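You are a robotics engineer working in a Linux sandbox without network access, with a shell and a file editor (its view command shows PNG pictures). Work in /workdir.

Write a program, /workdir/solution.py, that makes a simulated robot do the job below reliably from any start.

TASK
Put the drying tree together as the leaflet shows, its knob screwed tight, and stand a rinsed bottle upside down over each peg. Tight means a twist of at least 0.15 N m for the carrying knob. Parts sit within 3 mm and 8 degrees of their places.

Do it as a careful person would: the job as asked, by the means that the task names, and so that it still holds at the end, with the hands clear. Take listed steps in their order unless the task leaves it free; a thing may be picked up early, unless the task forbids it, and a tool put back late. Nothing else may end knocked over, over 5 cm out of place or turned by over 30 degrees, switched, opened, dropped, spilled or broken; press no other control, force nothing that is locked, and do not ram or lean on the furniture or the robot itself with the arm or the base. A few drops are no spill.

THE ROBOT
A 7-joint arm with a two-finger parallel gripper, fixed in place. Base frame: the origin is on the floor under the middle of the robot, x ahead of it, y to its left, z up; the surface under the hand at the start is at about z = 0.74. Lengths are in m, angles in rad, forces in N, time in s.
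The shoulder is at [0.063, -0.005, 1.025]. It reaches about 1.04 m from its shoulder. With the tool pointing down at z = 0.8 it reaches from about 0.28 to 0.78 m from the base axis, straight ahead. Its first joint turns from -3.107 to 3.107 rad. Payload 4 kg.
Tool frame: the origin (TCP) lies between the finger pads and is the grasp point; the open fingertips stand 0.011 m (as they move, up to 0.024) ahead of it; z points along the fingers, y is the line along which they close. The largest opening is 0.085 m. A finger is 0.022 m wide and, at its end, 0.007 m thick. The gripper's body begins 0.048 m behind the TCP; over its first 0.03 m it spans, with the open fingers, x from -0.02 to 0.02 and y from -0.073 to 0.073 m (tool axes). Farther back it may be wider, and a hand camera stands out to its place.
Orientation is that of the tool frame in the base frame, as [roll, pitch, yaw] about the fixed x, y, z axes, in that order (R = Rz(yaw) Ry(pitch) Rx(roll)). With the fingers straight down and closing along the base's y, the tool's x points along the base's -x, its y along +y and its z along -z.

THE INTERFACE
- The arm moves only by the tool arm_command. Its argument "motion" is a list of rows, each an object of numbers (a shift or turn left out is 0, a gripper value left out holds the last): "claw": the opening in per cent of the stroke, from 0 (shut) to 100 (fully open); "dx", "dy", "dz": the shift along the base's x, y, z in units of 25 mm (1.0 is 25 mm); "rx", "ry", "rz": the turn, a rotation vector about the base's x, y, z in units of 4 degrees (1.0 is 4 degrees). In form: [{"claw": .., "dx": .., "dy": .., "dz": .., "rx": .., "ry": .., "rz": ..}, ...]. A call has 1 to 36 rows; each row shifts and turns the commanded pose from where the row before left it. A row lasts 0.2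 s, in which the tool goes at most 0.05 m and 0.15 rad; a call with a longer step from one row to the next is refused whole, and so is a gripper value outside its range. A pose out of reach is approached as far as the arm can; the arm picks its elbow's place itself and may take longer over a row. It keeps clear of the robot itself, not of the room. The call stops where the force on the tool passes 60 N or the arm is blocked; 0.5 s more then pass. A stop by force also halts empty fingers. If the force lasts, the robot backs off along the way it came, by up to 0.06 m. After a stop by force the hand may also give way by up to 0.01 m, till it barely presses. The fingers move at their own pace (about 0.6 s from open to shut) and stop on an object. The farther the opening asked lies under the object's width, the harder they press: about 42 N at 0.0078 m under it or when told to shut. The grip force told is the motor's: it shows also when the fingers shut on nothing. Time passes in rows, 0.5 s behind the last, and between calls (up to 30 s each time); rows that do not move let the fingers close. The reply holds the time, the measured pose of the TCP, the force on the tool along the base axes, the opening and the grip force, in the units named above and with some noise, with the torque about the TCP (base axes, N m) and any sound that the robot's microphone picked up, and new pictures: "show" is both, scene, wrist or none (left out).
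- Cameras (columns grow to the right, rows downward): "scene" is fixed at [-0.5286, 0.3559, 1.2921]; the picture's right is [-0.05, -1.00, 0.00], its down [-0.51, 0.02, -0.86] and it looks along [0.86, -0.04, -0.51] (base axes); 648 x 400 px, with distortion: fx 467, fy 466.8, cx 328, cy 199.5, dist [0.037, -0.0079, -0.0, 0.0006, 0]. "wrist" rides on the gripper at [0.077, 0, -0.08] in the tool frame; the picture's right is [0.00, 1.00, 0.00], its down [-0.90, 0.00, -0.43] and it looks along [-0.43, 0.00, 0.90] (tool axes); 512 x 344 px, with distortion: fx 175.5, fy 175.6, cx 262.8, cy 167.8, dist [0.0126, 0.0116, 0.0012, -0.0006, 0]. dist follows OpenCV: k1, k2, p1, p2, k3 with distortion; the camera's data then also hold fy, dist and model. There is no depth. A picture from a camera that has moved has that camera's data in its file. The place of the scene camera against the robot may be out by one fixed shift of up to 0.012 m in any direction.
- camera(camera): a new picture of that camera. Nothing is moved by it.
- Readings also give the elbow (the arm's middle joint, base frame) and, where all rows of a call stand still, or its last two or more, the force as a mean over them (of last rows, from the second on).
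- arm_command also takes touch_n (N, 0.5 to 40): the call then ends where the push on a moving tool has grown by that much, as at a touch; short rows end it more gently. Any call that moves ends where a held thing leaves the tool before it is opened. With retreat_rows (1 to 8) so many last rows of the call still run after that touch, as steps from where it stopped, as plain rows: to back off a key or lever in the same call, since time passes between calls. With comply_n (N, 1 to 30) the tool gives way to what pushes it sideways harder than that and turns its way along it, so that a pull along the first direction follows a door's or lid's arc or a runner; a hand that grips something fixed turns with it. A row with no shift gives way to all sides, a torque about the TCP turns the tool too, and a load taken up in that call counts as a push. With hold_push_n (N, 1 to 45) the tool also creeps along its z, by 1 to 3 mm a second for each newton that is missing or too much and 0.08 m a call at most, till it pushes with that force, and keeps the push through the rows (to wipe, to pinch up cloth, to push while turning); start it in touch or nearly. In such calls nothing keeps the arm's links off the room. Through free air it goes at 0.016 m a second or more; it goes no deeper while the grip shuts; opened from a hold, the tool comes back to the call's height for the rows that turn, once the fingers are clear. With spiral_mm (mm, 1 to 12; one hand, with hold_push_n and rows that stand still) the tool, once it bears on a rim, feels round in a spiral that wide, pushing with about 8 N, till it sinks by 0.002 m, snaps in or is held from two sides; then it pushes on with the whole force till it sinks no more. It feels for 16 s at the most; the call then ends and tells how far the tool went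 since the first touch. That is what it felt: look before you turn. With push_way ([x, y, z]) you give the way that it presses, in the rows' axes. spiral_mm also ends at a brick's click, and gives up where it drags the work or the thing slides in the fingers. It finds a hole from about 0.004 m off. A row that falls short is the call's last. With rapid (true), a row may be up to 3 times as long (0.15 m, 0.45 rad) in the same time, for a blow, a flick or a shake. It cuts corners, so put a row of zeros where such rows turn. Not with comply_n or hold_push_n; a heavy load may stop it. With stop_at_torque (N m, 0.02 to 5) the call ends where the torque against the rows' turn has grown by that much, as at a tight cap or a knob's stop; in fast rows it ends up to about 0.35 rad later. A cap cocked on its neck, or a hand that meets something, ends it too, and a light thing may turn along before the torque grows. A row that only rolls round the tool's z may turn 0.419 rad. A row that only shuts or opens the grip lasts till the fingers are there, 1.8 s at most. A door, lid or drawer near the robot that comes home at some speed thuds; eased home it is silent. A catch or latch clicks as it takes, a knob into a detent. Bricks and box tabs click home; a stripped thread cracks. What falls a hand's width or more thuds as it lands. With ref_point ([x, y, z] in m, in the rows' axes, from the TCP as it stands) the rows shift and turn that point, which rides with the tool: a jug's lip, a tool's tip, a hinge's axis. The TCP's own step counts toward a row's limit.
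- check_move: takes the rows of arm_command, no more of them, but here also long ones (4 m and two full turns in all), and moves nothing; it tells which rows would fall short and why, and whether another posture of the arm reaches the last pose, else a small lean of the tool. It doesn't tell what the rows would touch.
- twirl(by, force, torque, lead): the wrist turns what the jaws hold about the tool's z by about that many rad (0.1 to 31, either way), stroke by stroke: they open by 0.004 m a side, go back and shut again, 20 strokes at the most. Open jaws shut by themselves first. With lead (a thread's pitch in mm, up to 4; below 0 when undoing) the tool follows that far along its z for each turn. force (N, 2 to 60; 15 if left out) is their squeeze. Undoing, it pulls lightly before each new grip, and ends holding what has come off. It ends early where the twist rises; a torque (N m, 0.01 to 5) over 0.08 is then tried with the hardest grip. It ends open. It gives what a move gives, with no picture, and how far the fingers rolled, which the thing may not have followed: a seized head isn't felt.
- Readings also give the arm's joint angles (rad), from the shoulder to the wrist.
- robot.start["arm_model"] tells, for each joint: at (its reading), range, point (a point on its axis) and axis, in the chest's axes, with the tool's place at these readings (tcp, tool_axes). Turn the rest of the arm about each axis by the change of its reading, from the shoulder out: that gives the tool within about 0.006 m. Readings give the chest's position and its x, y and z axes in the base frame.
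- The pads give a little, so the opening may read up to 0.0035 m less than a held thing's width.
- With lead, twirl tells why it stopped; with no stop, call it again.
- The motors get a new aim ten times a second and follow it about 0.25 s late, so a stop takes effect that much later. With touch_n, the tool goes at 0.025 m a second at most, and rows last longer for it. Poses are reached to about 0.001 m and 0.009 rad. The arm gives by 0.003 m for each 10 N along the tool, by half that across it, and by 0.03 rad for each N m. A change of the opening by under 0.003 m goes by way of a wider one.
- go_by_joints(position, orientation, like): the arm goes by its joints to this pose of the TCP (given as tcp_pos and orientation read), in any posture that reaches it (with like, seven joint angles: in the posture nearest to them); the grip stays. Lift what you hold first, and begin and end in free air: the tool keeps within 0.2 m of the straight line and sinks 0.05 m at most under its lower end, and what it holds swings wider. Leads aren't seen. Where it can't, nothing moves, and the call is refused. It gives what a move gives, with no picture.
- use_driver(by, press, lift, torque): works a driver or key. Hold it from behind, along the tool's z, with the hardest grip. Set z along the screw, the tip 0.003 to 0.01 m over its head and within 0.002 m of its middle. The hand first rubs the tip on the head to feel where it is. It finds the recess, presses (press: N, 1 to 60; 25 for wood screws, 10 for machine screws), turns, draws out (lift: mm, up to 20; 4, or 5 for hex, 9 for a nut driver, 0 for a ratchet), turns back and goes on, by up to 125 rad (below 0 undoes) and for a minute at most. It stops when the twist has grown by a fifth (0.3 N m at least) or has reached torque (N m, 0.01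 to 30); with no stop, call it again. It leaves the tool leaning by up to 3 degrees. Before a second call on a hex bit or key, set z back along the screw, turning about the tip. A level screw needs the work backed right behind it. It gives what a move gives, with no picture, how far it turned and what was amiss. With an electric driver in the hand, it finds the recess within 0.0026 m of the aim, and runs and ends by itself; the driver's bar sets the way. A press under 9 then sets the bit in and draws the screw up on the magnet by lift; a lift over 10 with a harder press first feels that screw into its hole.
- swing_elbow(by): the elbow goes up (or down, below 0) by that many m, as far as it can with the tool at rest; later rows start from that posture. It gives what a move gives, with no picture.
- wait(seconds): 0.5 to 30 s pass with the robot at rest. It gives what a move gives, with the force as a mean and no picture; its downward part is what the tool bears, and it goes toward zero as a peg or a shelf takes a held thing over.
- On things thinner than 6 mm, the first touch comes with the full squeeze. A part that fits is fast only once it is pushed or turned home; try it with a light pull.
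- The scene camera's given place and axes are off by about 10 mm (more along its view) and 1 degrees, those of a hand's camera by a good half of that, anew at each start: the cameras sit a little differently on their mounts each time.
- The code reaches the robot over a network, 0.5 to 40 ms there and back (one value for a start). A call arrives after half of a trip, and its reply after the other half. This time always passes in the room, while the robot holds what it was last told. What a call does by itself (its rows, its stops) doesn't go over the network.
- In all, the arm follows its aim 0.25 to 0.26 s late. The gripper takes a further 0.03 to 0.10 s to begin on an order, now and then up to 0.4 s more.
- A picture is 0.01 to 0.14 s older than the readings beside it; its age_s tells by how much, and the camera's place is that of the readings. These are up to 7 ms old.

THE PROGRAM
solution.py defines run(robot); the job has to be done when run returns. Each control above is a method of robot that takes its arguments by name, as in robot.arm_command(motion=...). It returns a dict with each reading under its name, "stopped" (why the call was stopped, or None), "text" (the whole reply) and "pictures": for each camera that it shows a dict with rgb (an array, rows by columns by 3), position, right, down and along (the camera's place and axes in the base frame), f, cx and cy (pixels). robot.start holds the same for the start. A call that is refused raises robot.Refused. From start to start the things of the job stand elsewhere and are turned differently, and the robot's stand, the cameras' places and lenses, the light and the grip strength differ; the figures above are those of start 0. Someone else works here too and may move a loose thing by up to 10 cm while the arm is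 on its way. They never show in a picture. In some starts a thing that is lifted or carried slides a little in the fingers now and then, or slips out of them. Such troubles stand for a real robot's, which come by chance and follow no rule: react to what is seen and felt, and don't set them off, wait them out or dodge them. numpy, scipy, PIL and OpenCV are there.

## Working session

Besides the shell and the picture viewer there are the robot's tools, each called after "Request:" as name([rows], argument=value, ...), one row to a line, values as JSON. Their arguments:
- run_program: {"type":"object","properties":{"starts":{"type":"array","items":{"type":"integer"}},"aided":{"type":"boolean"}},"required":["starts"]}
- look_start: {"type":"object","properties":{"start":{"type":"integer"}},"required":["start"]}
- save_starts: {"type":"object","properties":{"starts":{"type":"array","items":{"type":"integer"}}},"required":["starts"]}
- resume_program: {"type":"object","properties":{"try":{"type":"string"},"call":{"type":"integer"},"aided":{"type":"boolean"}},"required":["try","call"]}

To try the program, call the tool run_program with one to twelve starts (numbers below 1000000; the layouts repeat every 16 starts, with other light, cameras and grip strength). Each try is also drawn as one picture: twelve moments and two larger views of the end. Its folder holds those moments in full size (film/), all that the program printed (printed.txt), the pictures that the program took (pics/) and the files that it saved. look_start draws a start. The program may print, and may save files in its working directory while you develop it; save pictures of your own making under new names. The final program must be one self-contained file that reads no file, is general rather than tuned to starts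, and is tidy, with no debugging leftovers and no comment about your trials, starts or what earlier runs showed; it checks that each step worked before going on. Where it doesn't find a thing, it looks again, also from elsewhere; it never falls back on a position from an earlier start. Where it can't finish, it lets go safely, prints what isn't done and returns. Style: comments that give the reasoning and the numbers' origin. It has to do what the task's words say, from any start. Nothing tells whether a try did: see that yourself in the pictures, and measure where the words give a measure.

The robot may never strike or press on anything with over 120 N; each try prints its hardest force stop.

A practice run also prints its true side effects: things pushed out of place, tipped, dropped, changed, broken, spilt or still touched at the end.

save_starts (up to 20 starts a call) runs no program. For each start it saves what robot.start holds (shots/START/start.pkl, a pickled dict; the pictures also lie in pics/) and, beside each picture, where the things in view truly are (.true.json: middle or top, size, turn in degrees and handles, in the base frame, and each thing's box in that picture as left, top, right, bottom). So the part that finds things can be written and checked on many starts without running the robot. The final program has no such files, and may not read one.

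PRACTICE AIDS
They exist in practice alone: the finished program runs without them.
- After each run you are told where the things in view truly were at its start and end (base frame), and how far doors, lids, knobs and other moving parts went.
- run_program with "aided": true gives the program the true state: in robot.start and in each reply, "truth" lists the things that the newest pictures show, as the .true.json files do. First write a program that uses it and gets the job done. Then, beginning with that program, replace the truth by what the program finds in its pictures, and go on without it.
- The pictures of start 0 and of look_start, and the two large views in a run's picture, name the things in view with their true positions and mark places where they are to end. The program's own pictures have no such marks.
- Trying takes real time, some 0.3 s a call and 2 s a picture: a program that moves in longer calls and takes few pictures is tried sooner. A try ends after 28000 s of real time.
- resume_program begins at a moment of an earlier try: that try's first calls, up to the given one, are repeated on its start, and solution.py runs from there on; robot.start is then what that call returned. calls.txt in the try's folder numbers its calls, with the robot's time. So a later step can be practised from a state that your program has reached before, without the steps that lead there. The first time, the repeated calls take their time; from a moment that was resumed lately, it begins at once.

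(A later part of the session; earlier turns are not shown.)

```bash
cd /workdir && cat src/10_base.py src/20_shapes.py
```

```text
import itertools
from collections import namedtuple
from contextlib import contextmanager, suppress
from functools import lru_cache

import cv2
import numpy as np
from scipy.ndimage import gaussian_filter1d, grey_closing, label, map_coordinates
from scipy.sparse.csgraph import dijkstra
from scipy.spatial.transform import Rotation

# Lengths are in m and angles in rad. A pose is a 4 x 4 matrix.
DEG = np.pi / 180
UP = np.array([0.0, 0.0, 1.0])
TABLE = 0.74  # height of the bench top, from the task


class Trouble(Exception):
    """A step did not work. The caller tries it anew or gives up."""


class Refusal(Trouble):
    """A move was not made, since no way for it was found."""


# --------------------------------------------------------------------------
# Poses
# --------------------------------------------------------------------------

def pose(shift=(0, 0, 0), turn=(0, 0, 0)):
    """The pose with this origin and this rotation vector."""
    T = np.eye(4)
    T[:3, :3] = cv2.Rodrigues(np.asarray(turn, float))[0]
    T[:3, 3] = shift
    return T


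def yawed(angle):
    return pose(turn=UP * angle)


def shifted(T, by):
    """T (one pose or many) shifted along the base's axes."""
    T = np.array(T)
    T[..., :3, 3] += by
    return T


def apply(T, points):
    return points @ T[:3, :3].T + T[:3, 3]


def inverse(T):
    return np.linalg.inv(T)


def difference(A, B):
    """Shift and rotation vector, in base axes, that lead from A to B."""
    turn = Rotation.from_matrix(B[:3, :3] @ A[:3, :3].T).as_rotvec()
    return np.r_[B[:3, 3] - A[:3, 3], turn]


def nudged(T, step):
    """T shifted and turned about its own origin: undoes difference()."""
    N = shifted(T, step[:3])
    N[:3, :3] = pose(turn=step[3:])[:3, :3] @ T[:3, :3]
    return N


def norm(v):
    return np.linalg.norm(v, axis=-1)


def heading(angle):
    return np.array([np.cos(angle), np.sin(angle), 0.0])


def bearing(v):
    return np.arctan2(v[1], v[0])


def wrapped(angle, period=2 * np.pi):
    return (angle + period / 2) % period - period / 2


def lean(T):
    """Angle between a part's axis and the vertical."""
    return np.arccos(np.clip(T[2, 2], -1, 1))


def upright(T):
    """T with its axis set vertical, by the least turn."""
    return nudged(T, np.r_[0, 0, 0, np.cross(T[:3, 2], UP) / np.sinc(lean(T) / np.pi)])


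def hand_pose(point, side, tilt=0.0):
    """Fingers down, camera toward the bearing side, then the fingers swung
    toward that side by tilt."""
    return pose(point, UP * side) @ pose(turn=(0, -tilt, 0)) @ np.diag([1.0, -1, -1, 1])


# --------------------------------------------------------------------------
# The parts. Their sizes were measured in close-up pictures. A part's origin
# is the middle of its underside as it stands in the finished tree, z is up,
# and x is square to its square bore.
# --------------------------------------------------------------------------

COLLAR_TOP = 0.022  # the large star rests here
POST_TOP = 0.146  # end of the square post
STUD_TOP = 0.162  # end of the threaded stud
POST_HALF, BORE_HALF = 0.0068, 0.0075  # so a bore has 0.7 mm of play each way
DISC_TOP, PEG_TOP = 0.0075, 0.062  # a bottle stands on the disc round a peg

# A convex piece: its corners, and a cylinder (ends a and b, radius r) that
# stands for it in collision checks.
Solid = namedtuple("Solid", "points paint a b r")
# A line on a part that is seen when all of its faces (normals) are.
Crease = namedtuple("Crease", "points paint faces")
# grips: points on vertical, round stretches of that width for the fingers.
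# turns: in how many ways it fits round its own axis (0: any).
# rests: the ways it can lie on the bench, as (lean, height of its origin,
# heights of level cuts that show its footprint).
Shape = namedtuple("Shape", "name paint solids creases grips width turns rests")


def circle(radius, z, at=(0, 0)):
    a = np.linspace(0, 2 * np.pi, 64 if radius > 0.05 else 24, endpoint=False)
    return np.c_[at[0] + radius * np.cos(a), at[1] + radius * np.sin(a), a * 0 + z]


def square(half, z):
    return np.array([[half, half, z], [-half, half, z], [-half, -half, z], [half, -half, z]])


def turned(paint, profile, at=(0, 0)):
    """A piece turned about a vertical axis; profile lists (radius, z)."""
    points = np.concatenate([circle(r, z, at) for r, z in profile])
    return Solid(points, paint, (*at, profile[0][1]), (*at, profile[-1][1]),
                 max(r for r, _ in profile))


def loop(points, paint, face=UP):
    return Crease(np.r_[points, points[:1]], paint, [face])


def star_shape(name, reach, hub_height, first_arm):
    solids = [turned("green", [(0.015, 0), (0.015, hub_height - 0.0005)])]
    grips = []
    for angle in first_arm + np.arange(4) * 90 * DEG:
        x, y, _ = reach * heading(angle)
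        bar = np.array(list(itertools.product((0, reach), (-0.006, 0.006), (0.001, 0.0065))))
        solids += [
            Solid(apply(yawed(angle), bar), "green", (0, 0, 0.002), (x, y, 0.002), 0.0065),
            turned("green", [(0.0155, 0.002), (0.0155, DISC_TOP)], (x, y)),
            turned("green", [(0.0075, DISC_TOP), (0.007, 0.031), (0.0055, 0.043)], (x, y)),
            turned("green", [(0.0055, 0.043), (0.0033, 0.0595), (0.002, PEG_TOP)], (x, y)),
        ]
        # A star is held by the foot of a peg. Held by the hub, the palm would
        # meet the post long before the large star is down.
        grips.append((x, y, 0.026))
    bore = [loop(square(BORE_HALF, hub_height), "dark")]
    return Shape(name, "green", solids, bore, grips, 0.015, 4, [(0, 0, [0.004])])


def dish_shape():
    foot, top = square(POST_HALF, COLLAR_TOP), square(POST_HALF, POST_TOP)
    solids = [
        turned("grey", [(0.110, 0), (0.115, 0.018)]),
        turned("steel", [(0.026, 0.007), (0.020, COLLAR_TOP - 0.001)]),
        Solid(np.r_[foot, top], "dark", (0, 0, COLLAR_TOP), (0, 0, POST_TOP), 0.0096),
        turned("steel", [(0.0037, POST_TOP), (0.0037, STUD_TOP)]),
    ]
    creases = [Crease(top[[k - 1, k]], "steel", [heading(k * 90 * DEG), UP]) for k in range(4)]
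    return Shape("drip dish", "grey", solids, creases, [], 0, 4, [])


DISH = dish_shape()
# The leaflet's view from above has the small star's pegs between those of the
# large one; the bores are set so that this follows by itself.
LARGE_STAR = star_shape("large peg star", 0.086, 0.030, 45 * DEG)
SMALL_STAR = star_shape("small peg star", 0.044, 0.025, 0.0)
SLEEVE = Shape(
    "spacer sleeve", "white", [turned("white", [(0.014, 0.0005), (0.014, 0.0695)])],
    [loop(square(BORE_HALF, 0.07), "dark"), loop(square(BORE_HALF, 0), "dark", -UP)],
    [(0, 0, 0.060)], 0.028, 4,
    [(0, 0, [0.004, 0.035, 0.066]), (90 * DEG, 0.014, [0.014])])
KNOB = Shape(
    "carrying knob", "red",
    [turned("red", [(0.013, 0), (0.013, 0.064), (0.011, 0.0685)])], [],
    [(0, 0, 0.057)], 0.026, 0,
    [(0, 0, [0.004, 0.035, 0.064]), (90 * DEG, 0.013, [0.013])])
# A bottle's origin is its mouth. Lying in a tray, its axis is 23.5 mm up.
NECK = 0.027
BOTTLE = Shape(
    "bottle", "blue",
    [turned("blue", [(0.0136, 0), (0.0133, 0.0215)]),
     turned("blue", [(0.0133, 0.0215), (0.0198, 0.038), (0.0198, 0.1065), (0.0163, 0.1104)])], [],
    [(0, 0, 0.088)], 0.040, 0,
    [(90 * DEG, 0.0235, [0.0235]), (0, 0, [0.042, 0.07, 0.10]),
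     (180 * DEG, 0.110, [0.008, 0.04, 0.068])])

# The leaflet's steps 2 to 5, each with the height at which the part comes to
# rest: the collar, plus the 30 mm hub, the 70 mm sleeve and the 25 mm hub in
# turn. The knob stands on the start of its thread until it is screwed down.
THREAD = 0.007
STACK = [(LARGE_STAR, COLLAR_TOP), (SLEEVE, 0.052), (SMALL_STAR, 0.122), (KNOB, 0.147 + THREAD)]
KIT = [(LARGE_STAR, 1), (SMALL_STAR, 1), (BOTTLE, 8), (KNOB, 1), (SLEEVE, 1)]


def length(shape):
    return shape.solids[0].a[2] + shape.solids[-1].b[2]


class Thing:
    """One part in the room, and the pose T at which it was last seen."""

    def __init__(self, shape, T):
        self.shape, self.T = shape, T
        self.place = None  # its place in the tree, once it has been put there

    def middle(self):
        return apply(self.T, UP * length(self.shape) / 2)

    def lies(self):
        return 45 * DEG < lean(self.T) < 135 * DEG

    def reversed(self):
        """Its pose if its two ends had been mistaken for each other."""
        return self.T @ pose(UP * length(self.shape), (np.pi, 0, 0))


# --------------------------------------------------------------------------
# The hand, in tool axes: from the task's figures and a side view of it.
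# --------------------------------------------------------------------------

STROKE = 0.085


def fingertip(width):
    """How far the tips stand ahead of the TCP. They swing on 57 mm links,
    from 11 mm when open to about 24 mm when shut."""
    return np.sqrt(0.057 ** 2 - (width / 2 - 0.005) ** 2) - 0.033


def hand_links(width):
    """Bars in the y-z plane: (one end, other end, half thickness, half width)."""
    h, tip = width / 2, fingertip(width)
    inner, outer = (h + 0.007, tip - 0.045), (h + 0.023, tip - 0.043)
    knuckle = (0.054 + 0.22 * h, -0.052 - 0.35 * h)
    finger = [
        ((h + 0.0035, tip - 0.0035), (h + 0.0035, tip - 0.036), 0.0035, 0.011),
        ((h + 0.008, tip - 0.016), (h + 0.009, tip - 0.040), 0.004, 0.008),
        (inner, outer, 0.007, 0.0135),
        (outer, knuckle, 0.007, 0.0135),
        (knuckle, (0.034, -0.080), 0.007, 0.007),
        (inner, (0.013, -0.075), 0.007, 0.0195),
    ]
    other = [((-a[0], a[1]), (-b[0], b[1]), t, w) for a, b, t, w in finger]
    body = [((-0.026, -0.071), (0.026, -0.071), 0.015, 0.020),
            ((-0.020, -0.095), (0.020, -0.095), 0.018, 0.037)]
    return finger + other + body


def hand_boxes(width):
    """The corners of each link."""
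    boxes = []
    for a, b, t, w in hand_links(width):
        a, b = np.array(a), np.array(b)
        e = t * (b - a) / norm(b - a)
        n = np.array([-e[1], e[0]])
        boxes.append(np.array([(x, *(end + side * n)) for x in (-w, w)
                               for end in (a - e, b + e) for side in (-1, 1)]))
    return boxes


@lru_cache
def hand_balls(width):
    """Balls (x, y, z, radius) that fill the hand and the wrist."""
    balls = []
    for a, b, t, w in hand_links(width):
        steps = int(np.ceil(norm(np.subtract(b, a)) / (2.2 * t))) + 1
        for y, z in np.linspace(a, b, steps):
            for x in np.linspace(t - w, w - t, int(np.ceil(w / t - 0.3))):
                balls.append((x, y, z, 1.15 * t))
    balls += [(0, 0, z, 0.041) for z in np.arange(-0.12, -0.27, -0.028)]
    balls += [(0, 0, -0.31, 0.062)]  # wrist joint
    balls += [(0.083, 0, -0.09, 0.024), (0.055, 0, -0.10, 0.012)]  # camera on its stalk
    balls += [(0.056, y, -0.135, 0.022) for y in (-0.028, 0, 0.028)]  # housing above it
    balls += [(-0.046, 0, z, 0.017) for z in (-0.078, -0.10)]  # plug at the back
    return np.array(balls)


def part_balls(shape):
    """Balls that fill a part, in its own axes."""
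    balls = []
    for solid in shape.solids:
        a, b = np.array(solid.a), np.array(solid.b)
        inset = min(0.5, 0.8 * solid.r / norm(b - a))
        for s in np.linspace(inset, 1 - inset, int(norm(b - a) / (1.5 * solid.r)) + 1):
            balls.append((*(a + s * (b - a)), solid.r))
    return np.array(balls)
```

```bash
cd /workdir && cat src/30_eye.py src/40_room.py src/50_arm.py
```

```text
# --------------------------------------------------------------------------
# Seeing. Everything is measured with the hand camera, by laying the outline
# of a part's model over the edges in one or more pictures.
# --------------------------------------------------------------------------

# Weights of red, green and blue in which a paint is brighter than what lies
# round it. Bare steel mirrors the room, and white in shade is darker than the
# dish, so their edges may go either way.
CONTRAST = {"green": (-1, 1, 0), "blue": (-1, 0, 1), "red": (1, -1, 0), "grey": (-0.7, 0, 1),
            "white": (-0.3, 0, 1), "dark": (0, -1, 0), "steel": (0, 1, 0)}
# Edge points lie 2 px apart and are good to about 0.3 px, but neighbours err
# alike. This figure weighs them against what is known beforehand.
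EDGE_NOISE = 1.2
FREE = 1.0  # spread of a coordinate that is not known beforehand

# Points on an outline (base axes), the outward normals there (picture axes)
# and the paint of each.
Outline = namedtuple("Outline", "points normals paints")


def tool_pose(reply):
    T = pose(reply["tcp_pos"])
    T[:3, :3] = Rotation.from_euler("xyz", reply["orientation"]).as_matrix()
    return T


def fill(image, corners, value):
    """Paint the convex hull of these picture points."""
    hull = cv2.convexHull(np.round(np.clip(corners, -4000, 4000) * 8).astype(np.int32))
    cv2.fillConvexPoly(image, hull, value, cv2.LINE_8, 3)


def pick(image, q, outside=0):
    """The pixels of an image at picture points q."""
    col, row = np.round(np.clip(q, -1, 10000)).astype(int).T
    inside = (col >= 0) & (col < image.shape[1]) & (row >= 0) & (row < image.shape[0])
    values = np.full(len(q), outside, image.dtype)
    values[inside] = image[row[inside], col[inside]]
    return values


def white_gains(rgb):
    """Gains that take out the colour cast; walls, floor and paper are grey."""
    pixels = rgb.reshape(-1, 3).astype(float) + 1
    top, low = pixels.max(1), pixels.min(1)
    grey = pixels[(top < 1.25 * low) & (low > 70) & (top < 245)]
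    if len(grey) < 2000:
        return np.ones(3)
    return 1 / np.median(grey / grey.mean(1, keepdims=True), axis=0)


class View:
    """One picture of the hand camera, freed of distortion and colour cast."""

    def __init__(self, reply, eye):
        picture = reply["pictures"]["wrist"]
        self.eye, self.tool, self.width = eye, tool_pose(reply), reply["gripper_width"]
        self.given = pose(picture["position"])
        self.given[:3, :3] = np.array([picture[k] for k in ("right", "down", "along")]).T
        self.f = np.array([picture["f"], picture.get("fy", picture["f"])])
        self.centre = np.array([picture["cx"], picture["cy"]])
        K = np.eye(3)
        K[[0, 1], [0, 1]], K[:2, 2] = self.f, self.centre
        rows, cols = picture["rgb"].shape[:2]
        x, y = cv2.initUndistortRectifyMap(K, np.array(picture.get("dist", np.zeros(5))), None,
                                           K, (cols, rows), cv2.CV_32FC1)
        # Overexposed pixels have no cast; the cap keeps them white.
        rgb = np.minimum(picture["rgb"] * eye.gains, 255 * eye.gains.min()).astype(np.float32)
        self.rgb = cv2.remap(rgb, x, y, cv2.INTER_CUBIC, borderMode=cv2.BORDER_REPLICATE)
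        self.framed = (x > 3) & (x < cols - 4) & (y > 3) & (y < rows - 4)
        r, g, b = np.moveaxis(np.maximum(cv2.GaussianBlur(self.rgb, (0, 0), 0.7), 0) + 4, 2, 0)
        # Ratios of the channels, so that light and shade matter little.
        self.masks = {
            "green": (g > 1.25 * r) & (g > 1.08 * b) & (g > 22),
            "blue": (b > 1.3 * r) & (b > 1.08 * g) & (b > 45),
            # Glare turns red into pink, which is bluer than wood.
            "red": ((r > 1.9 * g) & (r > 1.7 * b) | (r > 1.15 * g) & (b > g) & (r > b)) & (r > 35),
            "white": (r < 1.22 * b) & (b < 1.3 * r) & (abs(2 * g - r - b) < 0.25 * g) & (g > 55),
            "wood": (r > 1.13 * g) & (r < 1.6 * g) & (g > 1.08 * b) & (g < 1.7 * b) & (r > 45),
        }
        self.masks["grey"] = ~self.masks["wood"]  # the dish, with whatever stands on it
        self.guessed = {}
        self.behind_load = np.zeros_like(self.framed)
        self.place()

    def place(self):
        """Apply the camera's mounting error, and mask what the hand hides."""
        self.camera = self.given @ self.eye.mount
        self.origin = self.camera[:3, 3]
        hand = np.zeros(self.framed.shape, np.uint8)
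        for box in hand_boxes(self.width):
            fill(hand, self.project(apply(self.tool, box))[0], 1)
        # Until the mount is known, the hand may be some 15 px from there.
        margin = 5 if self.eye.calibrated else 31
        self.open = self.framed & (cv2.dilate(hand, np.ones((margin, margin))) == 0)

    def project(self, points):
        """Picture points and depths. Points behind the lens fall far outside."""
        local = (points - self.origin) @ self.camera[:3, :3]
        depth = local[..., 2]
        return local[..., :2] / np.maximum(depth, 1e-3)[..., None] * self.f + self.centre, depth

    def cut(self, paint, xs, ys, height):
        """A paint's mask as seen on a level plane, and where that is in view."""
        grid = np.stack(np.broadcast_arrays(xs[None], ys[:, None], TABLE + height), -1)
        q = np.clip(self.project(grid)[0], -9, 9999).astype(np.float32)
        seen = cv2.remap(np.uint8(self.open & ~self.behind_load), q, None, cv2.INTER_NEAREST) > 0
        return cv2.remap(self.masks[paint].astype(np.float32), q, None, cv2.INTER_LINEAR), seen

    def cover(self, thing, others):
        """Per pixel, how near another thing comes that could hide this one.
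        Against the same paint no edge shows, so that counts as hiding too."""
        pieces = []
        for other in others:
            for solid in other.shape.solids if other is not thing else ():
                q, depth = self.project(apply(other.T, solid.points))
                if solid.paint != "grey" and depth.min() > 0.01:
                    pieces.append((0.0 if solid.paint == thing.shape.paint else depth.min(), q))
        nearest = np.full(self.open.shape, 9.0, np.float32)
        for depth, q in sorted(pieces, key=lambda piece: -piece[0]):
            fill(nearest, q, float(depth))
        return cv2.erode(nearest, np.ones((5, 5)))

    def outline(self, thing, cover, creases=True):
        """The points of a thing's outline that this picture should show."""
        lines, own = [], {}
        for solid in thing.shape.solids:
            points = apply(thing.T, solid.points)
            q, depth = self.project(points)
            if depth.min() > 0.01 and solid.paint in (thing.shape.paint, creases and "dark"):
                fill(own.setdefault(solid.paint, np.zeros(cover.shape, np.uint8)), q, 1)
                hull = cv2.convexHull(q.astype(np.float32), returnPoints=False)[:, 0]
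                lines.append((points[np.r_[hull, hull[0]]], solid.paint, True))
        for crease in thing.shape.creases if creases else ():
            points = apply(thing.T, crease.points)
            sight = self.origin - points.mean(0)
            facing = np.array(crease.faces) @ thing.T[:3, :3].T @ sight / norm(sight)
            if facing.min() > 0.12 and self.project(points)[1].min() > 0.01:
                lines.append((points, crease.paint, False))
        found = [(np.zeros((0, 3)), np.zeros((0, 2)), np.zeros(0, str))]
        for points, paint, is_hull in lines:
            q = self.project(points)[0]
            sides = np.diff(q, axis=0)
            lengths = norm(sides) + 1e-9
            ends = np.r_[0, np.cumsum(lengths)]
            along = np.arange(1, min(ends[-1], 4000), 2.0)
            k = np.searchsorted(ends, along) - 1
            part = (along - ends[k]) / lengths[k]
            samples = points[k] + part[:, None] * (points[k + 1] - points[k])
            normals = sides[k, ::-1] * (1, -1) / lengths[k, None]
            at, depth = self.project(samples)
            normals[np.sum(normals * (at - q[:-1].mean(0)), 1) < -0.1] *= -1
            keep = pick(self.open, at) & (pick(cover, at) > depth)
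            if is_hull:
                keep &= pick(own[paint], at + 2 * normals) == 0
            else:  # corners are rounded by the blur
                keep &= np.minimum(part, 1 - part) * lengths[k] > 1.5
            found.append((samples[keep], normals[keep], np.full(keep.sum(), paint)))
        return Outline(*map(np.concatenate, zip(*found)))

    def edges(self, outline, reach):
        """How far along its normal each point's edge lies (px; NaN: none)."""
        step = 0.25 if reach < 5 else 0.5
        offsets = np.arange(-reach - 2, reach + 2.01, step)
        at = self.project(outline.points)[0]
        probes = at[:, None] + offsets[None, :, None] * outline.normals[:, None]
        fall = np.zeros(probes.shape[:2])
        for paint in set(outline.paints):
            rows = outline.paints == paint
            profile = map_coordinates(self.rgb @ np.float32(CONTRAST[paint]),
                                      [probes[rows, :, 1], probes[rows, :, 0]],
                                      order=1, mode="nearest")
            slope = -gaussian_filter1d(profile, 2.5, axis=1, order=1) / step
            fall[rows] = abs(slope) if paint in ("steel", "white") else slope
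        before, here, after = fall[:, :-2], fall[:, 1:-1], fall[:, 2:]
        inner = offsets[1:-1]
        # The steepest fall wins, a near one sooner than a far one. Grain
        # alone stays under about 3 grey levels per pixel.
        peak = (here >= before) & (here >= after) & (here > 4) & (abs(inner) <= reach)
        best = np.argmax(peak * here * np.exp(-0.5 * (inner / reach) ** 2), axis=1)
        rows = np.arange(len(best))
        a, b, c = before[rows, best], here[rows, best], after[rows, best]
        fine = 0.5 * (a - c) / np.minimum(a - 2 * b + c, -1e-6)
        return np.where(peak[rows, best], inner[best] + step * np.clip(fine, -1, 1), np.nan)

    def slopes(self, outline):
        """Change of each point's place along its normal (px) per m of shift."""
        at, depth = self.project(outline.points)
        n = outline.normals
        local = np.c_[n * self.f, -np.sum(n * (at - self.centre), 1)] / depth[:, None]
        return local @ self.camera[:3, :3].T

    def match(self, thing, others):
        """How many outline points are in view, and the share of them that
        have an edge within 1.3 px, with the right paint inside it."""
        line = self.outline(thing, self.cover(thing, others), creases=False)
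        if len(line.points) == 0:
            return 0, 0.0
        at, mask = self.project(line.points)[0], self.masks[thing.shape.paint]
        painted = pick(mask, at - 1.5 * line.normals) | pick(mask, at - 3 * line.normals)
        return len(at), float(np.mean(painted & (abs(self.edges(line, 3)) < 1.3)))

    def closeness(self, thing, others):
        """A finer measure, from 0 to 1, of how well the outline lies on edges."""
        miss = self.edges(self.outline(thing, self.cover(thing, others), creases=False), 3)
        return np.nansum(np.exp(-miss ** 2)) / max(len(miss), 1)

    def guesses(self, shape):
        """Rough poses (score, pose) of such parts, the best first."""
        if shape.name not in self.guessed:
            found = [guess for rest in shape.rests for guess in self.footprints(shape, *rest)]
            self.guessed[shape.name] = sorted(found, key=lambda guess: -guess[0])
        return self.guessed[shape.name]

    def footprints(self, shape, tilt, height, cuts):
        """Where level cuts show the footprint of a part that rests so. Beyond
        55 degrees from straight down the cuts are too smeared."""
        cell, span = 0.003, 1.43 * (self.origin[2] - TABLE)
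        xs, ys = (np.arange(c - span, c + span, cell) for c in self.origin[:2])
        masks, seen = zip(*(self.cut(shape.paint, xs, ys, z) for z in cuts))
        # What is not in view counts neither for nor much against.
        image = np.float32(np.where(np.all(seen, 0), np.min(masks, 0), 0.35))
        if image.max() < 0.9:
            return []
        lying = 0 < tilt < np.pi
        period = 360 if lying else 90 if shape.paint == "green" else 1
        poses, best, which = [], np.zeros_like(image), np.zeros(image.shape, int)
        for angle in np.arange(0, period, 10 if lying else 5) * DEG:
            T = yawed(angle) @ pose(UP * height, (0, tilt, 0))
            poses.append(shifted(T, -Thing(shape, T).middle() * (1, 1, 0)))
            score = cv2.filter2D(image, -1, footprint(shape, poses[-1], cell),
                                 borderType=cv2.BORDER_REPLICATE)
            which[score > best] = len(poses) - 1
            best = np.maximum(best, score)
        tops = (best > 0.42) & (best == cv2.dilate(best, np.ones((9, 9))))
        return [(best[row, col], shifted(poses[which[row, col]], (xs[col], ys[row], TABLE)))
                for row, col in np.argwhere(tops)]


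def footprint(shape, T, cell):
    """A template of a part's outline from above: positive inside, negative in
    a 9 mm band round it, so that a perfect match scores 1."""
    pieces = [apply(T, solid.points)[:, :2] / cell for solid in shape.solids]
    half = int(abs(np.concatenate(pieces)).max() + 0.012 / cell)
    inside = np.zeros((2 * half + 1, 2 * half + 1), np.uint8)
    for piece in pieces:
        fill(inside, piece + half, 1)
    distance = cv2.distanceTransform(1 - inside, cv2.DIST_L2, 3) * cell
    band = (distance > 0.003) & (distance <= 0.012)
    return np.float32(inside / inside.sum() - band / band.sum())


class Eye:
    """The hand camera, with what is known of its error."""

    def __init__(self, first_picture):
        self.gains = white_gains(first_picture)
        self.mount = np.eye(4)  # true camera pose in the given one
        self.calibrated = False

    def fit(self, sightings, others, reaches=(6, 4, 2, 2), mount=False, creases=True):
        """Move things until their outlines lie on the pictures' edges.

        sightings lists (thing, views, spread), where spread says how well the
        present pose is known: six figures, shift and turn in base axes, or a
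        6 x 6 covariance. With mount, the camera's mounting error is fitted too.
        Edges are sought within fewer and fewer pixels, as reaches lists."""
        views = {view for _, seen_in, _ in sightings for view in seen_in}
        priors = [thing.T for thing, _, _ in sightings]
        covers = {(thing, view): view.cover(thing, others)
                  for thing, seen_in, _ in sightings for view in seen_in}
        size = 6 * len(sightings) + 6
        for reach in reaches:
            stiffness, pull = np.zeros((size, size)), np.zeros(size)
            rows, misses = [], []
            for i, (thing, seen_in, spread) in enumerate(sightings):
                block = slice(6 * i, 6 * i + 6)
                known = inverse(spread if np.ndim(spread) == 2 else np.diag(np.square(spread)))
                pull[block] = known @ difference(thing.T, priors[i])
                stiffness[block, block] = known
                if thing.shape.turns == 0 or not creases and thing.shape.paint != "green":
                    spin = np.r_[0, 0, 0, thing.T[:3, 2]]  # shows in no outline
                    stiffness[block, block] += 1e7 * np.outer(spin, spin)
                for view in seen_in:
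                    line = view.outline(thing, covers[thing, view], creases)
                    miss = view.edges(line, reach)
                    g = view.slopes(line)
                    J = np.zeros((len(g), size))
                    J[:, block] = np.c_[g, np.cross(line.points - thing.T[:3, 3], g)]
                    if mount:
                        axes = view.camera[:3, :3]
                        J[:, -6:] = -np.c_[g @ axes, np.cross(line.points - view.origin, g) @ axes]
                    rows.append(J[~np.isnan(miss)])
                    misses.append(miss[~np.isnan(miss)])
            # The task puts the mounting error at some 6 mm and 0.6 degrees.
            known = np.diag(np.repeat([0.008, 0.012], 3) ** -2.0)
            stiffness[-6:, -6:] = known
            pull[-6:] = known @ difference(self.mount, np.eye(4))
            J, miss = np.concatenate(rows), np.concatenate(misses)
            step = np.zeros(size)
            for _ in range(5):  # reweighting, so that stray edges count little
                weight = 1 / (1 + ((miss - J @ step) / (reach / 4)) ** 2) / EDGE_NOISE ** 2
                step = np.linalg.solve(stiffness + J.T @ (J * weight[:, None]),
                                       pull + J.T @ (weight * miss))
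            for i, (thing, _, _) in enumerate(sightings):
                thing.T = nudged(thing.T, step[6 * i:6 * i + 6])
            if mount:
                self.mount = self.mount @ pose(step[-6:-3], step[-3:])
                for view in views:
                    view.place()

    def fit_turn(self, things, views, others):
        """Find how a round part's square post or bore is turned, along with
        what sits on it: try the whole quarter turn about the first thing's
        axis, and take the angle at which most lines meet an edge."""
        covers = {(thing, view): view.cover(thing, others) for thing in things for view in views}
        starts = [thing.T for thing in things]

        def turn(angle):
            for thing, T in zip(things, starts):
                thing.T = starts[0] @ yawed(angle) @ inverse(starts[0]) @ T

        def score(angle):
            turn(angle)
            miss = np.concatenate([view.edges(view.outline(thing, cover), 2)
                                   for (thing, view), cover in covers.items()])
            return np.nansum(np.exp(-(miss / 0.8) ** 2)) - 0.5 * len(miss)

        turn(max(np.arange(-45, 45, 3) * DEG, key=score))

# --------------------------------------------------------------------------
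# The room
# --------------------------------------------------------------------------

CELL = 0.005
GRID = np.arange(-1.2, 1.2, CELL)  # x and y of a map of all that is within reach


def wood_map(views, height):
    """For each cell of the map at this height, in what share of the pictures
    it shows bare wood, and whether any shows it. Near pictures count far more
    than distant ones."""
    votes, total = 0.0, 0.0
    for view in views:
        wood, seen = view.cut("wood", GRID, GRID, height)
        x, y, z = view.origin
        weight = seen / ((GRID[None] - x) ** 2 + (GRID[:, None] - y) ** 2 + (z - TABLE) ** 2) ** 2
        votes, total = votes + weight * wood, total + weight
    return votes / (total + 1e-9), total > 0


class Room:
    """Walls and standing leaflets, from where the bench top shows. Beyond its
    back edge and its ends there is a wall, or nothing has been seen."""

    def __init__(self, views):
        patches, count = label(wood_map(views, 0)[0] > 0.3)
        sizes = np.bincount(patches.ravel())[1:]
        if count == 0 or sizes.max() * CELL ** 2 < 0.05:
            raise Trouble("no bench in view")
        rows, cols = np.nonzero(patches == 1 + sizes.argmax())
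        top = np.c_[GRID[cols], GRID[rows], 0 * rows]
        # The bench is narrowest from front to back.
        angles = bearing(top.mean(0)) + np.arange(-90, 90, 0.5) * DEG
        self.back = heading(min(angles, key=lambda a: np.ptp(top @ heading(a))))
        self.right = np.cross(self.back, UP)
        along, depth = top @ self.right, top @ self.back
        self.front, self.ends = depth.min(), (along.min(), along.max())
        # Planes as (normal, offset), with the free side at normal . p < offset.
        self.planes = [(-UP, -TABLE), (self.back, np.percentile(depth, 99.8)),
                       (self.right, self.ends[1]), (-self.right, 0.1 - self.ends[0])]
        # How far back each 20 mm strip of the top is free. Dips narrower than
        # the dish come from things that stand near the edge.
        strips = ((along - self.ends[0]) / 0.02).astype(int)
        free = np.full(strips.max() + 1, self.front)
        np.maximum.at(free, strips, depth)
        free = grey_closing(free, 13, mode="reflect")
        free = np.minimum(free, np.minimum(np.r_[free[1:], 9], np.r_[9, free[:-1]]))
        # Cylinders (end, end, radius). The robot's own mast and the head on
        # it come first, as measured in the scene camera's pictures, and wider
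        # at the elbow's height: the robot keeps that 0.12 m from the mast's
        # axis and 0.175 m from the head's.
        self.rods = [((-0.07, 0.162, TABLE), (-0.07, 0.162, 1.3), 0.035),
                     ((-0.07, 0.162, 1.33), (-0.07, 0.162, 1.5), 0.062),
                     ((-0.05, 0.03, 1.56), (-0.05, 0.27, 1.56), 0.115)]
        # A leaflet is a tent 0.265 m high whose front leans back by 27 degrees.
        for strip in np.nonzero(free < self.planes[1][1] - 0.08)[0]:
            foot = ((self.ends[0] + 0.02 * strip + 0.01) * self.right +
                    (free[strip] + 0.012) * self.back + TABLE * UP)
            ridge = foot + 0.125 * self.back + 0.27 * UP
            self.rods += [(foot, ridge, 0.011), (ridge, foot + 0.2 * self.back, 0.011)]

    def spot(self, along, depth, height):
        """The point so far to the right, behind the front edge and above the top."""
        return along * self.right + (self.front + depth) * self.back + (TABLE + height) * UP

    def on_bench(self, point, margin=0.0):
        return (point @ self.back > self.front + margin and
                all(point @ normal < offset - margin for normal, offset in self.planes[1:]))

    def round_patches(self, views):
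        """Places on the bench that could be the dish's, the likeliest first:
        no wood shows inside its 115 mm rim, and wood does outside it."""
        wood, seen = wood_map(views, 0.014)
        steps = CELL * np.arange(-30, 31)
        radius = np.hypot(*np.meshgrid(steps, steps))

        def ring_mean(image, inner, outer):
            ring = np.float32((radius >= inner) & (radius <= outer))
            return cv2.filter2D(np.float32(image), -1, ring / ring.sum())

        # What is not in view counts neither for nor against.
        balance = np.where(seen, 2 * wood - 1, 0)
        score = (ring_mean(balance, 0.122, 0.15) - ring_mean(balance, 0.07, 0.108)) / 2
        rows, cols = np.nonzero((score > 0.3) & (score == cv2.dilate(score, np.ones((21, 21)))))
        places = np.c_[GRID[cols], GRID[rows], TABLE + 0 * rows][np.argsort(-score[rows, cols])]
        return [place for place in places if self.on_bench(place, 0.05)]

    def bare_spots(self, views):
        """Places on the bench where a bottle could lie any way round, with
        60 mm of bare wood on all sides."""
        bare = np.uint8(wood_map(views, 0)[0] > 0.6)
        free = cv2.distanceTransform(bare, cv2.DIST_L2, 5) * CELL
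        spots = []
        for row, col in sorted(np.argwhere(free > 0.06), key=lambda cell: -free[tuple(cell)]):
            spot = np.array([GRID[col], GRID[row], TABLE])
            if self.on_bench(spot, 0.08) and all(norm(spot - other) > 0.08 for other in spots):
                spots.append(spot)
        return spots

# --------------------------------------------------------------------------
# The arm
# --------------------------------------------------------------------------

class Chain:
    """The arm's kinematics, for many postures at once."""

    def __init__(self, start):
        model = start["arm_model"]
        chest = pose(start["chest position"])
        chest[:3, :3] = np.transpose(start["chest axes"])
        tool = pose(model["tcp"])
        tool[:3, :3] = np.transpose(model["tool_axes"])
        self.tool, self.points = chest @ tool, apply(chest, np.array(model["point"]))
        self.axes = np.array(model["axis"]) @ chest[:3, :3].T
        self.at, (self.low, self.high) = np.array(model["at"]), np.transpose(model["range"])
        self.shoulder, elbow, wrist = self.points[[1, 3, 5]]
        self.upper, self.fore = norm(elbow - self.shoulder), norm(wrist - elbow)
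        self.hand = norm(self.tool[:3, 3] - wrist)

    def forward(self, q):
        """Tool poses, and a point on each joint's axis with that axis."""
        T, points, axes = np.tile(np.eye(4), (len(q), 1, 1)), [], []
        for point, axis, angles in zip(self.points, self.axes, (q - self.at).T):
            points.append(T[:, :3, :3] @ point + T[:, :3, 3])
            axes.append(T[:, :3, :3] @ axis)
            turn = np.tile(np.eye(4), (len(q), 1, 1))
            turn[:, :3, :3] = Rotation.from_rotvec(angles[:, None] * axis).as_matrix()
            turn[:, :3, 3] = point - turn[:, :3, :3] @ point
            T = T @ turn
        return T @ self.tool, np.stack(points, 1), np.stack(axes, 1)

    def solve(self, T, swing=0.0):
        """Postures for tool poses, elbow up, with joint 3 at swing; NaN where
        there is none. Solved for straight links, then corrected for the few
        millimetres by which the real ones are set off."""
        x, y, z = (T[:, :3, 3] - self.hand * T[:, :3, 2] - self.shoulder).T
        bend = (x * x + y * y + z * z - self.upper ** 2 - self.fore ** 2)
        q4 = np.arccos(np.clip(bend / (2 * self.upper * self.fore), -0.95, 0.98))
        out, up = self.fore * np.sin(q4), self.upper + self.fore * np.cos(q4)
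        ahead, aside = out * np.cos(swing), -out * np.sin(swing)
        q2 = np.arccos(np.clip(z / np.hypot(ahead, up), -1, 1)) - np.arctan2(ahead, up)
        q1 = np.arctan2(y, x) - np.arctan2(aside, ahead * np.cos(q2) + up * np.sin(q2))
        forearm = (Rotation.from_euler("ZY", np.c_[q1, q2]) *
                   Rotation.from_euler("ZY", np.c_[q4 * 0 - swing, q4]))
        W = forearm.inv().as_matrix() @ T[:, :3, :3] * (-1, -1, 1)
        q = np.c_[q1, q2, q4 * 0 + swing, q4, -np.arctan2(W[:, 1, 2], W[:, 0, 2]),
                  np.arccos(np.clip(W[:, 2, 2], -1, 1)), -np.arctan2(W[:, 2, 1], -W[:, 2, 0])]
        for _ in range(3):
            tool, points, axes = self.forward(q)
            turn = Rotation.from_matrix(T[:, :3, :3] @ tool[:, :3, :3].transpose(0, 2, 1))
            miss = np.c_[T[:, :3, 3] - tool[:, :3, 3], turn.as_rotvec()]
            J = np.concatenate([np.cross(axes, tool[:, None, :3, 3] - points), axes], 2)
            J[:, 2] = 0
            q = q + np.linalg.solve(J @ J.transpose(0, 2, 1) + 1e-4 * np.eye(7),
                                    J @ miss[..., None])[..., 0]
        q[norm(miss) > 0.003] = np.nan
        return q

    def strain(self, q):
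        """A cost for postures near a joint's end, or with the elbow or wrist
        nearly straight. Infinite where too little is left for straight moves,
        in which the arm picks its own way."""
        spare = np.c_[np.minimum(q - self.low, self.high - q), q[:, 3] - 0.3, q[:, 5] - 0.2]
        cost = np.sum(np.clip(1 - spare / 0.45, 0, 1) ** 2, 1) + 0.5 * q[:, 2] ** 2
        return np.where(spare.min(1) > 0.1, cost, np.inf)


class Arm:
    """The robot's calls, in metres, with the last readings."""

    def __init__(self, robot):
        self.robot = robot
        self.note(robot.start)

    def note(self, reply):
        self.reply, self.T = reply, tool_pose(reply)
        self.q, self.width = np.array(reply["joint angles"]), reply["gripper_width"]
        return reply

    def call(self, name, **arguments):
        try:
            return self.note(getattr(self.robot, name)(**arguments))
        except self.robot.Refused as refusal:
            raise Refusal(f"{name} was refused: {refusal}") from None

    def rows(self, T, step):
        """Equal rows from the measured pose to T."""
        move = difference(self.T, T)
        count = int(min(36, max(norm(move[:3]) / step, norm(move[3:]) / 0.1) + 1))
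        units = move / count / np.repeat([0.025, 4 * DEG], 3)
        return [dict(zip(("dx", "dy", "dz", "rx", "ry", "rz"), map(float, units)))] * count

    def line(self, T, step=0.02, **options):
        """Go straight to T. Tells whether the move ran to its end."""
        return not self.call("arm_command", motion=self.rows(T, step), **options)["stopped"]

    def can_reach(self, T):
        return not self.robot.check_move(motion=self.rows(T, 0.04)).get("would fall short")

    def by_joints(self, T, q):
        angles = Rotation.from_matrix(T[:3, :3]).as_euler("xyz")
        reply = self.call("go_by_joints", position=T[:3, 3].tolist(),
                          orientation=angles.tolist(), like=q.tolist())
        if reply["stopped"]:
            raise Trouble(f"stopped on the way: {reply['stopped']}")

    def claw(self, width):
        self.call("arm_command", motion=[{"claw": float(100 * np.clip(width / STROKE, 0, 1))}])

    def picture(self):
        """A picture after a row at rest, since it is older than its readings."""
        return self.call("arm_command", motion=[{"dx": 0.0}], show="wrist")
```

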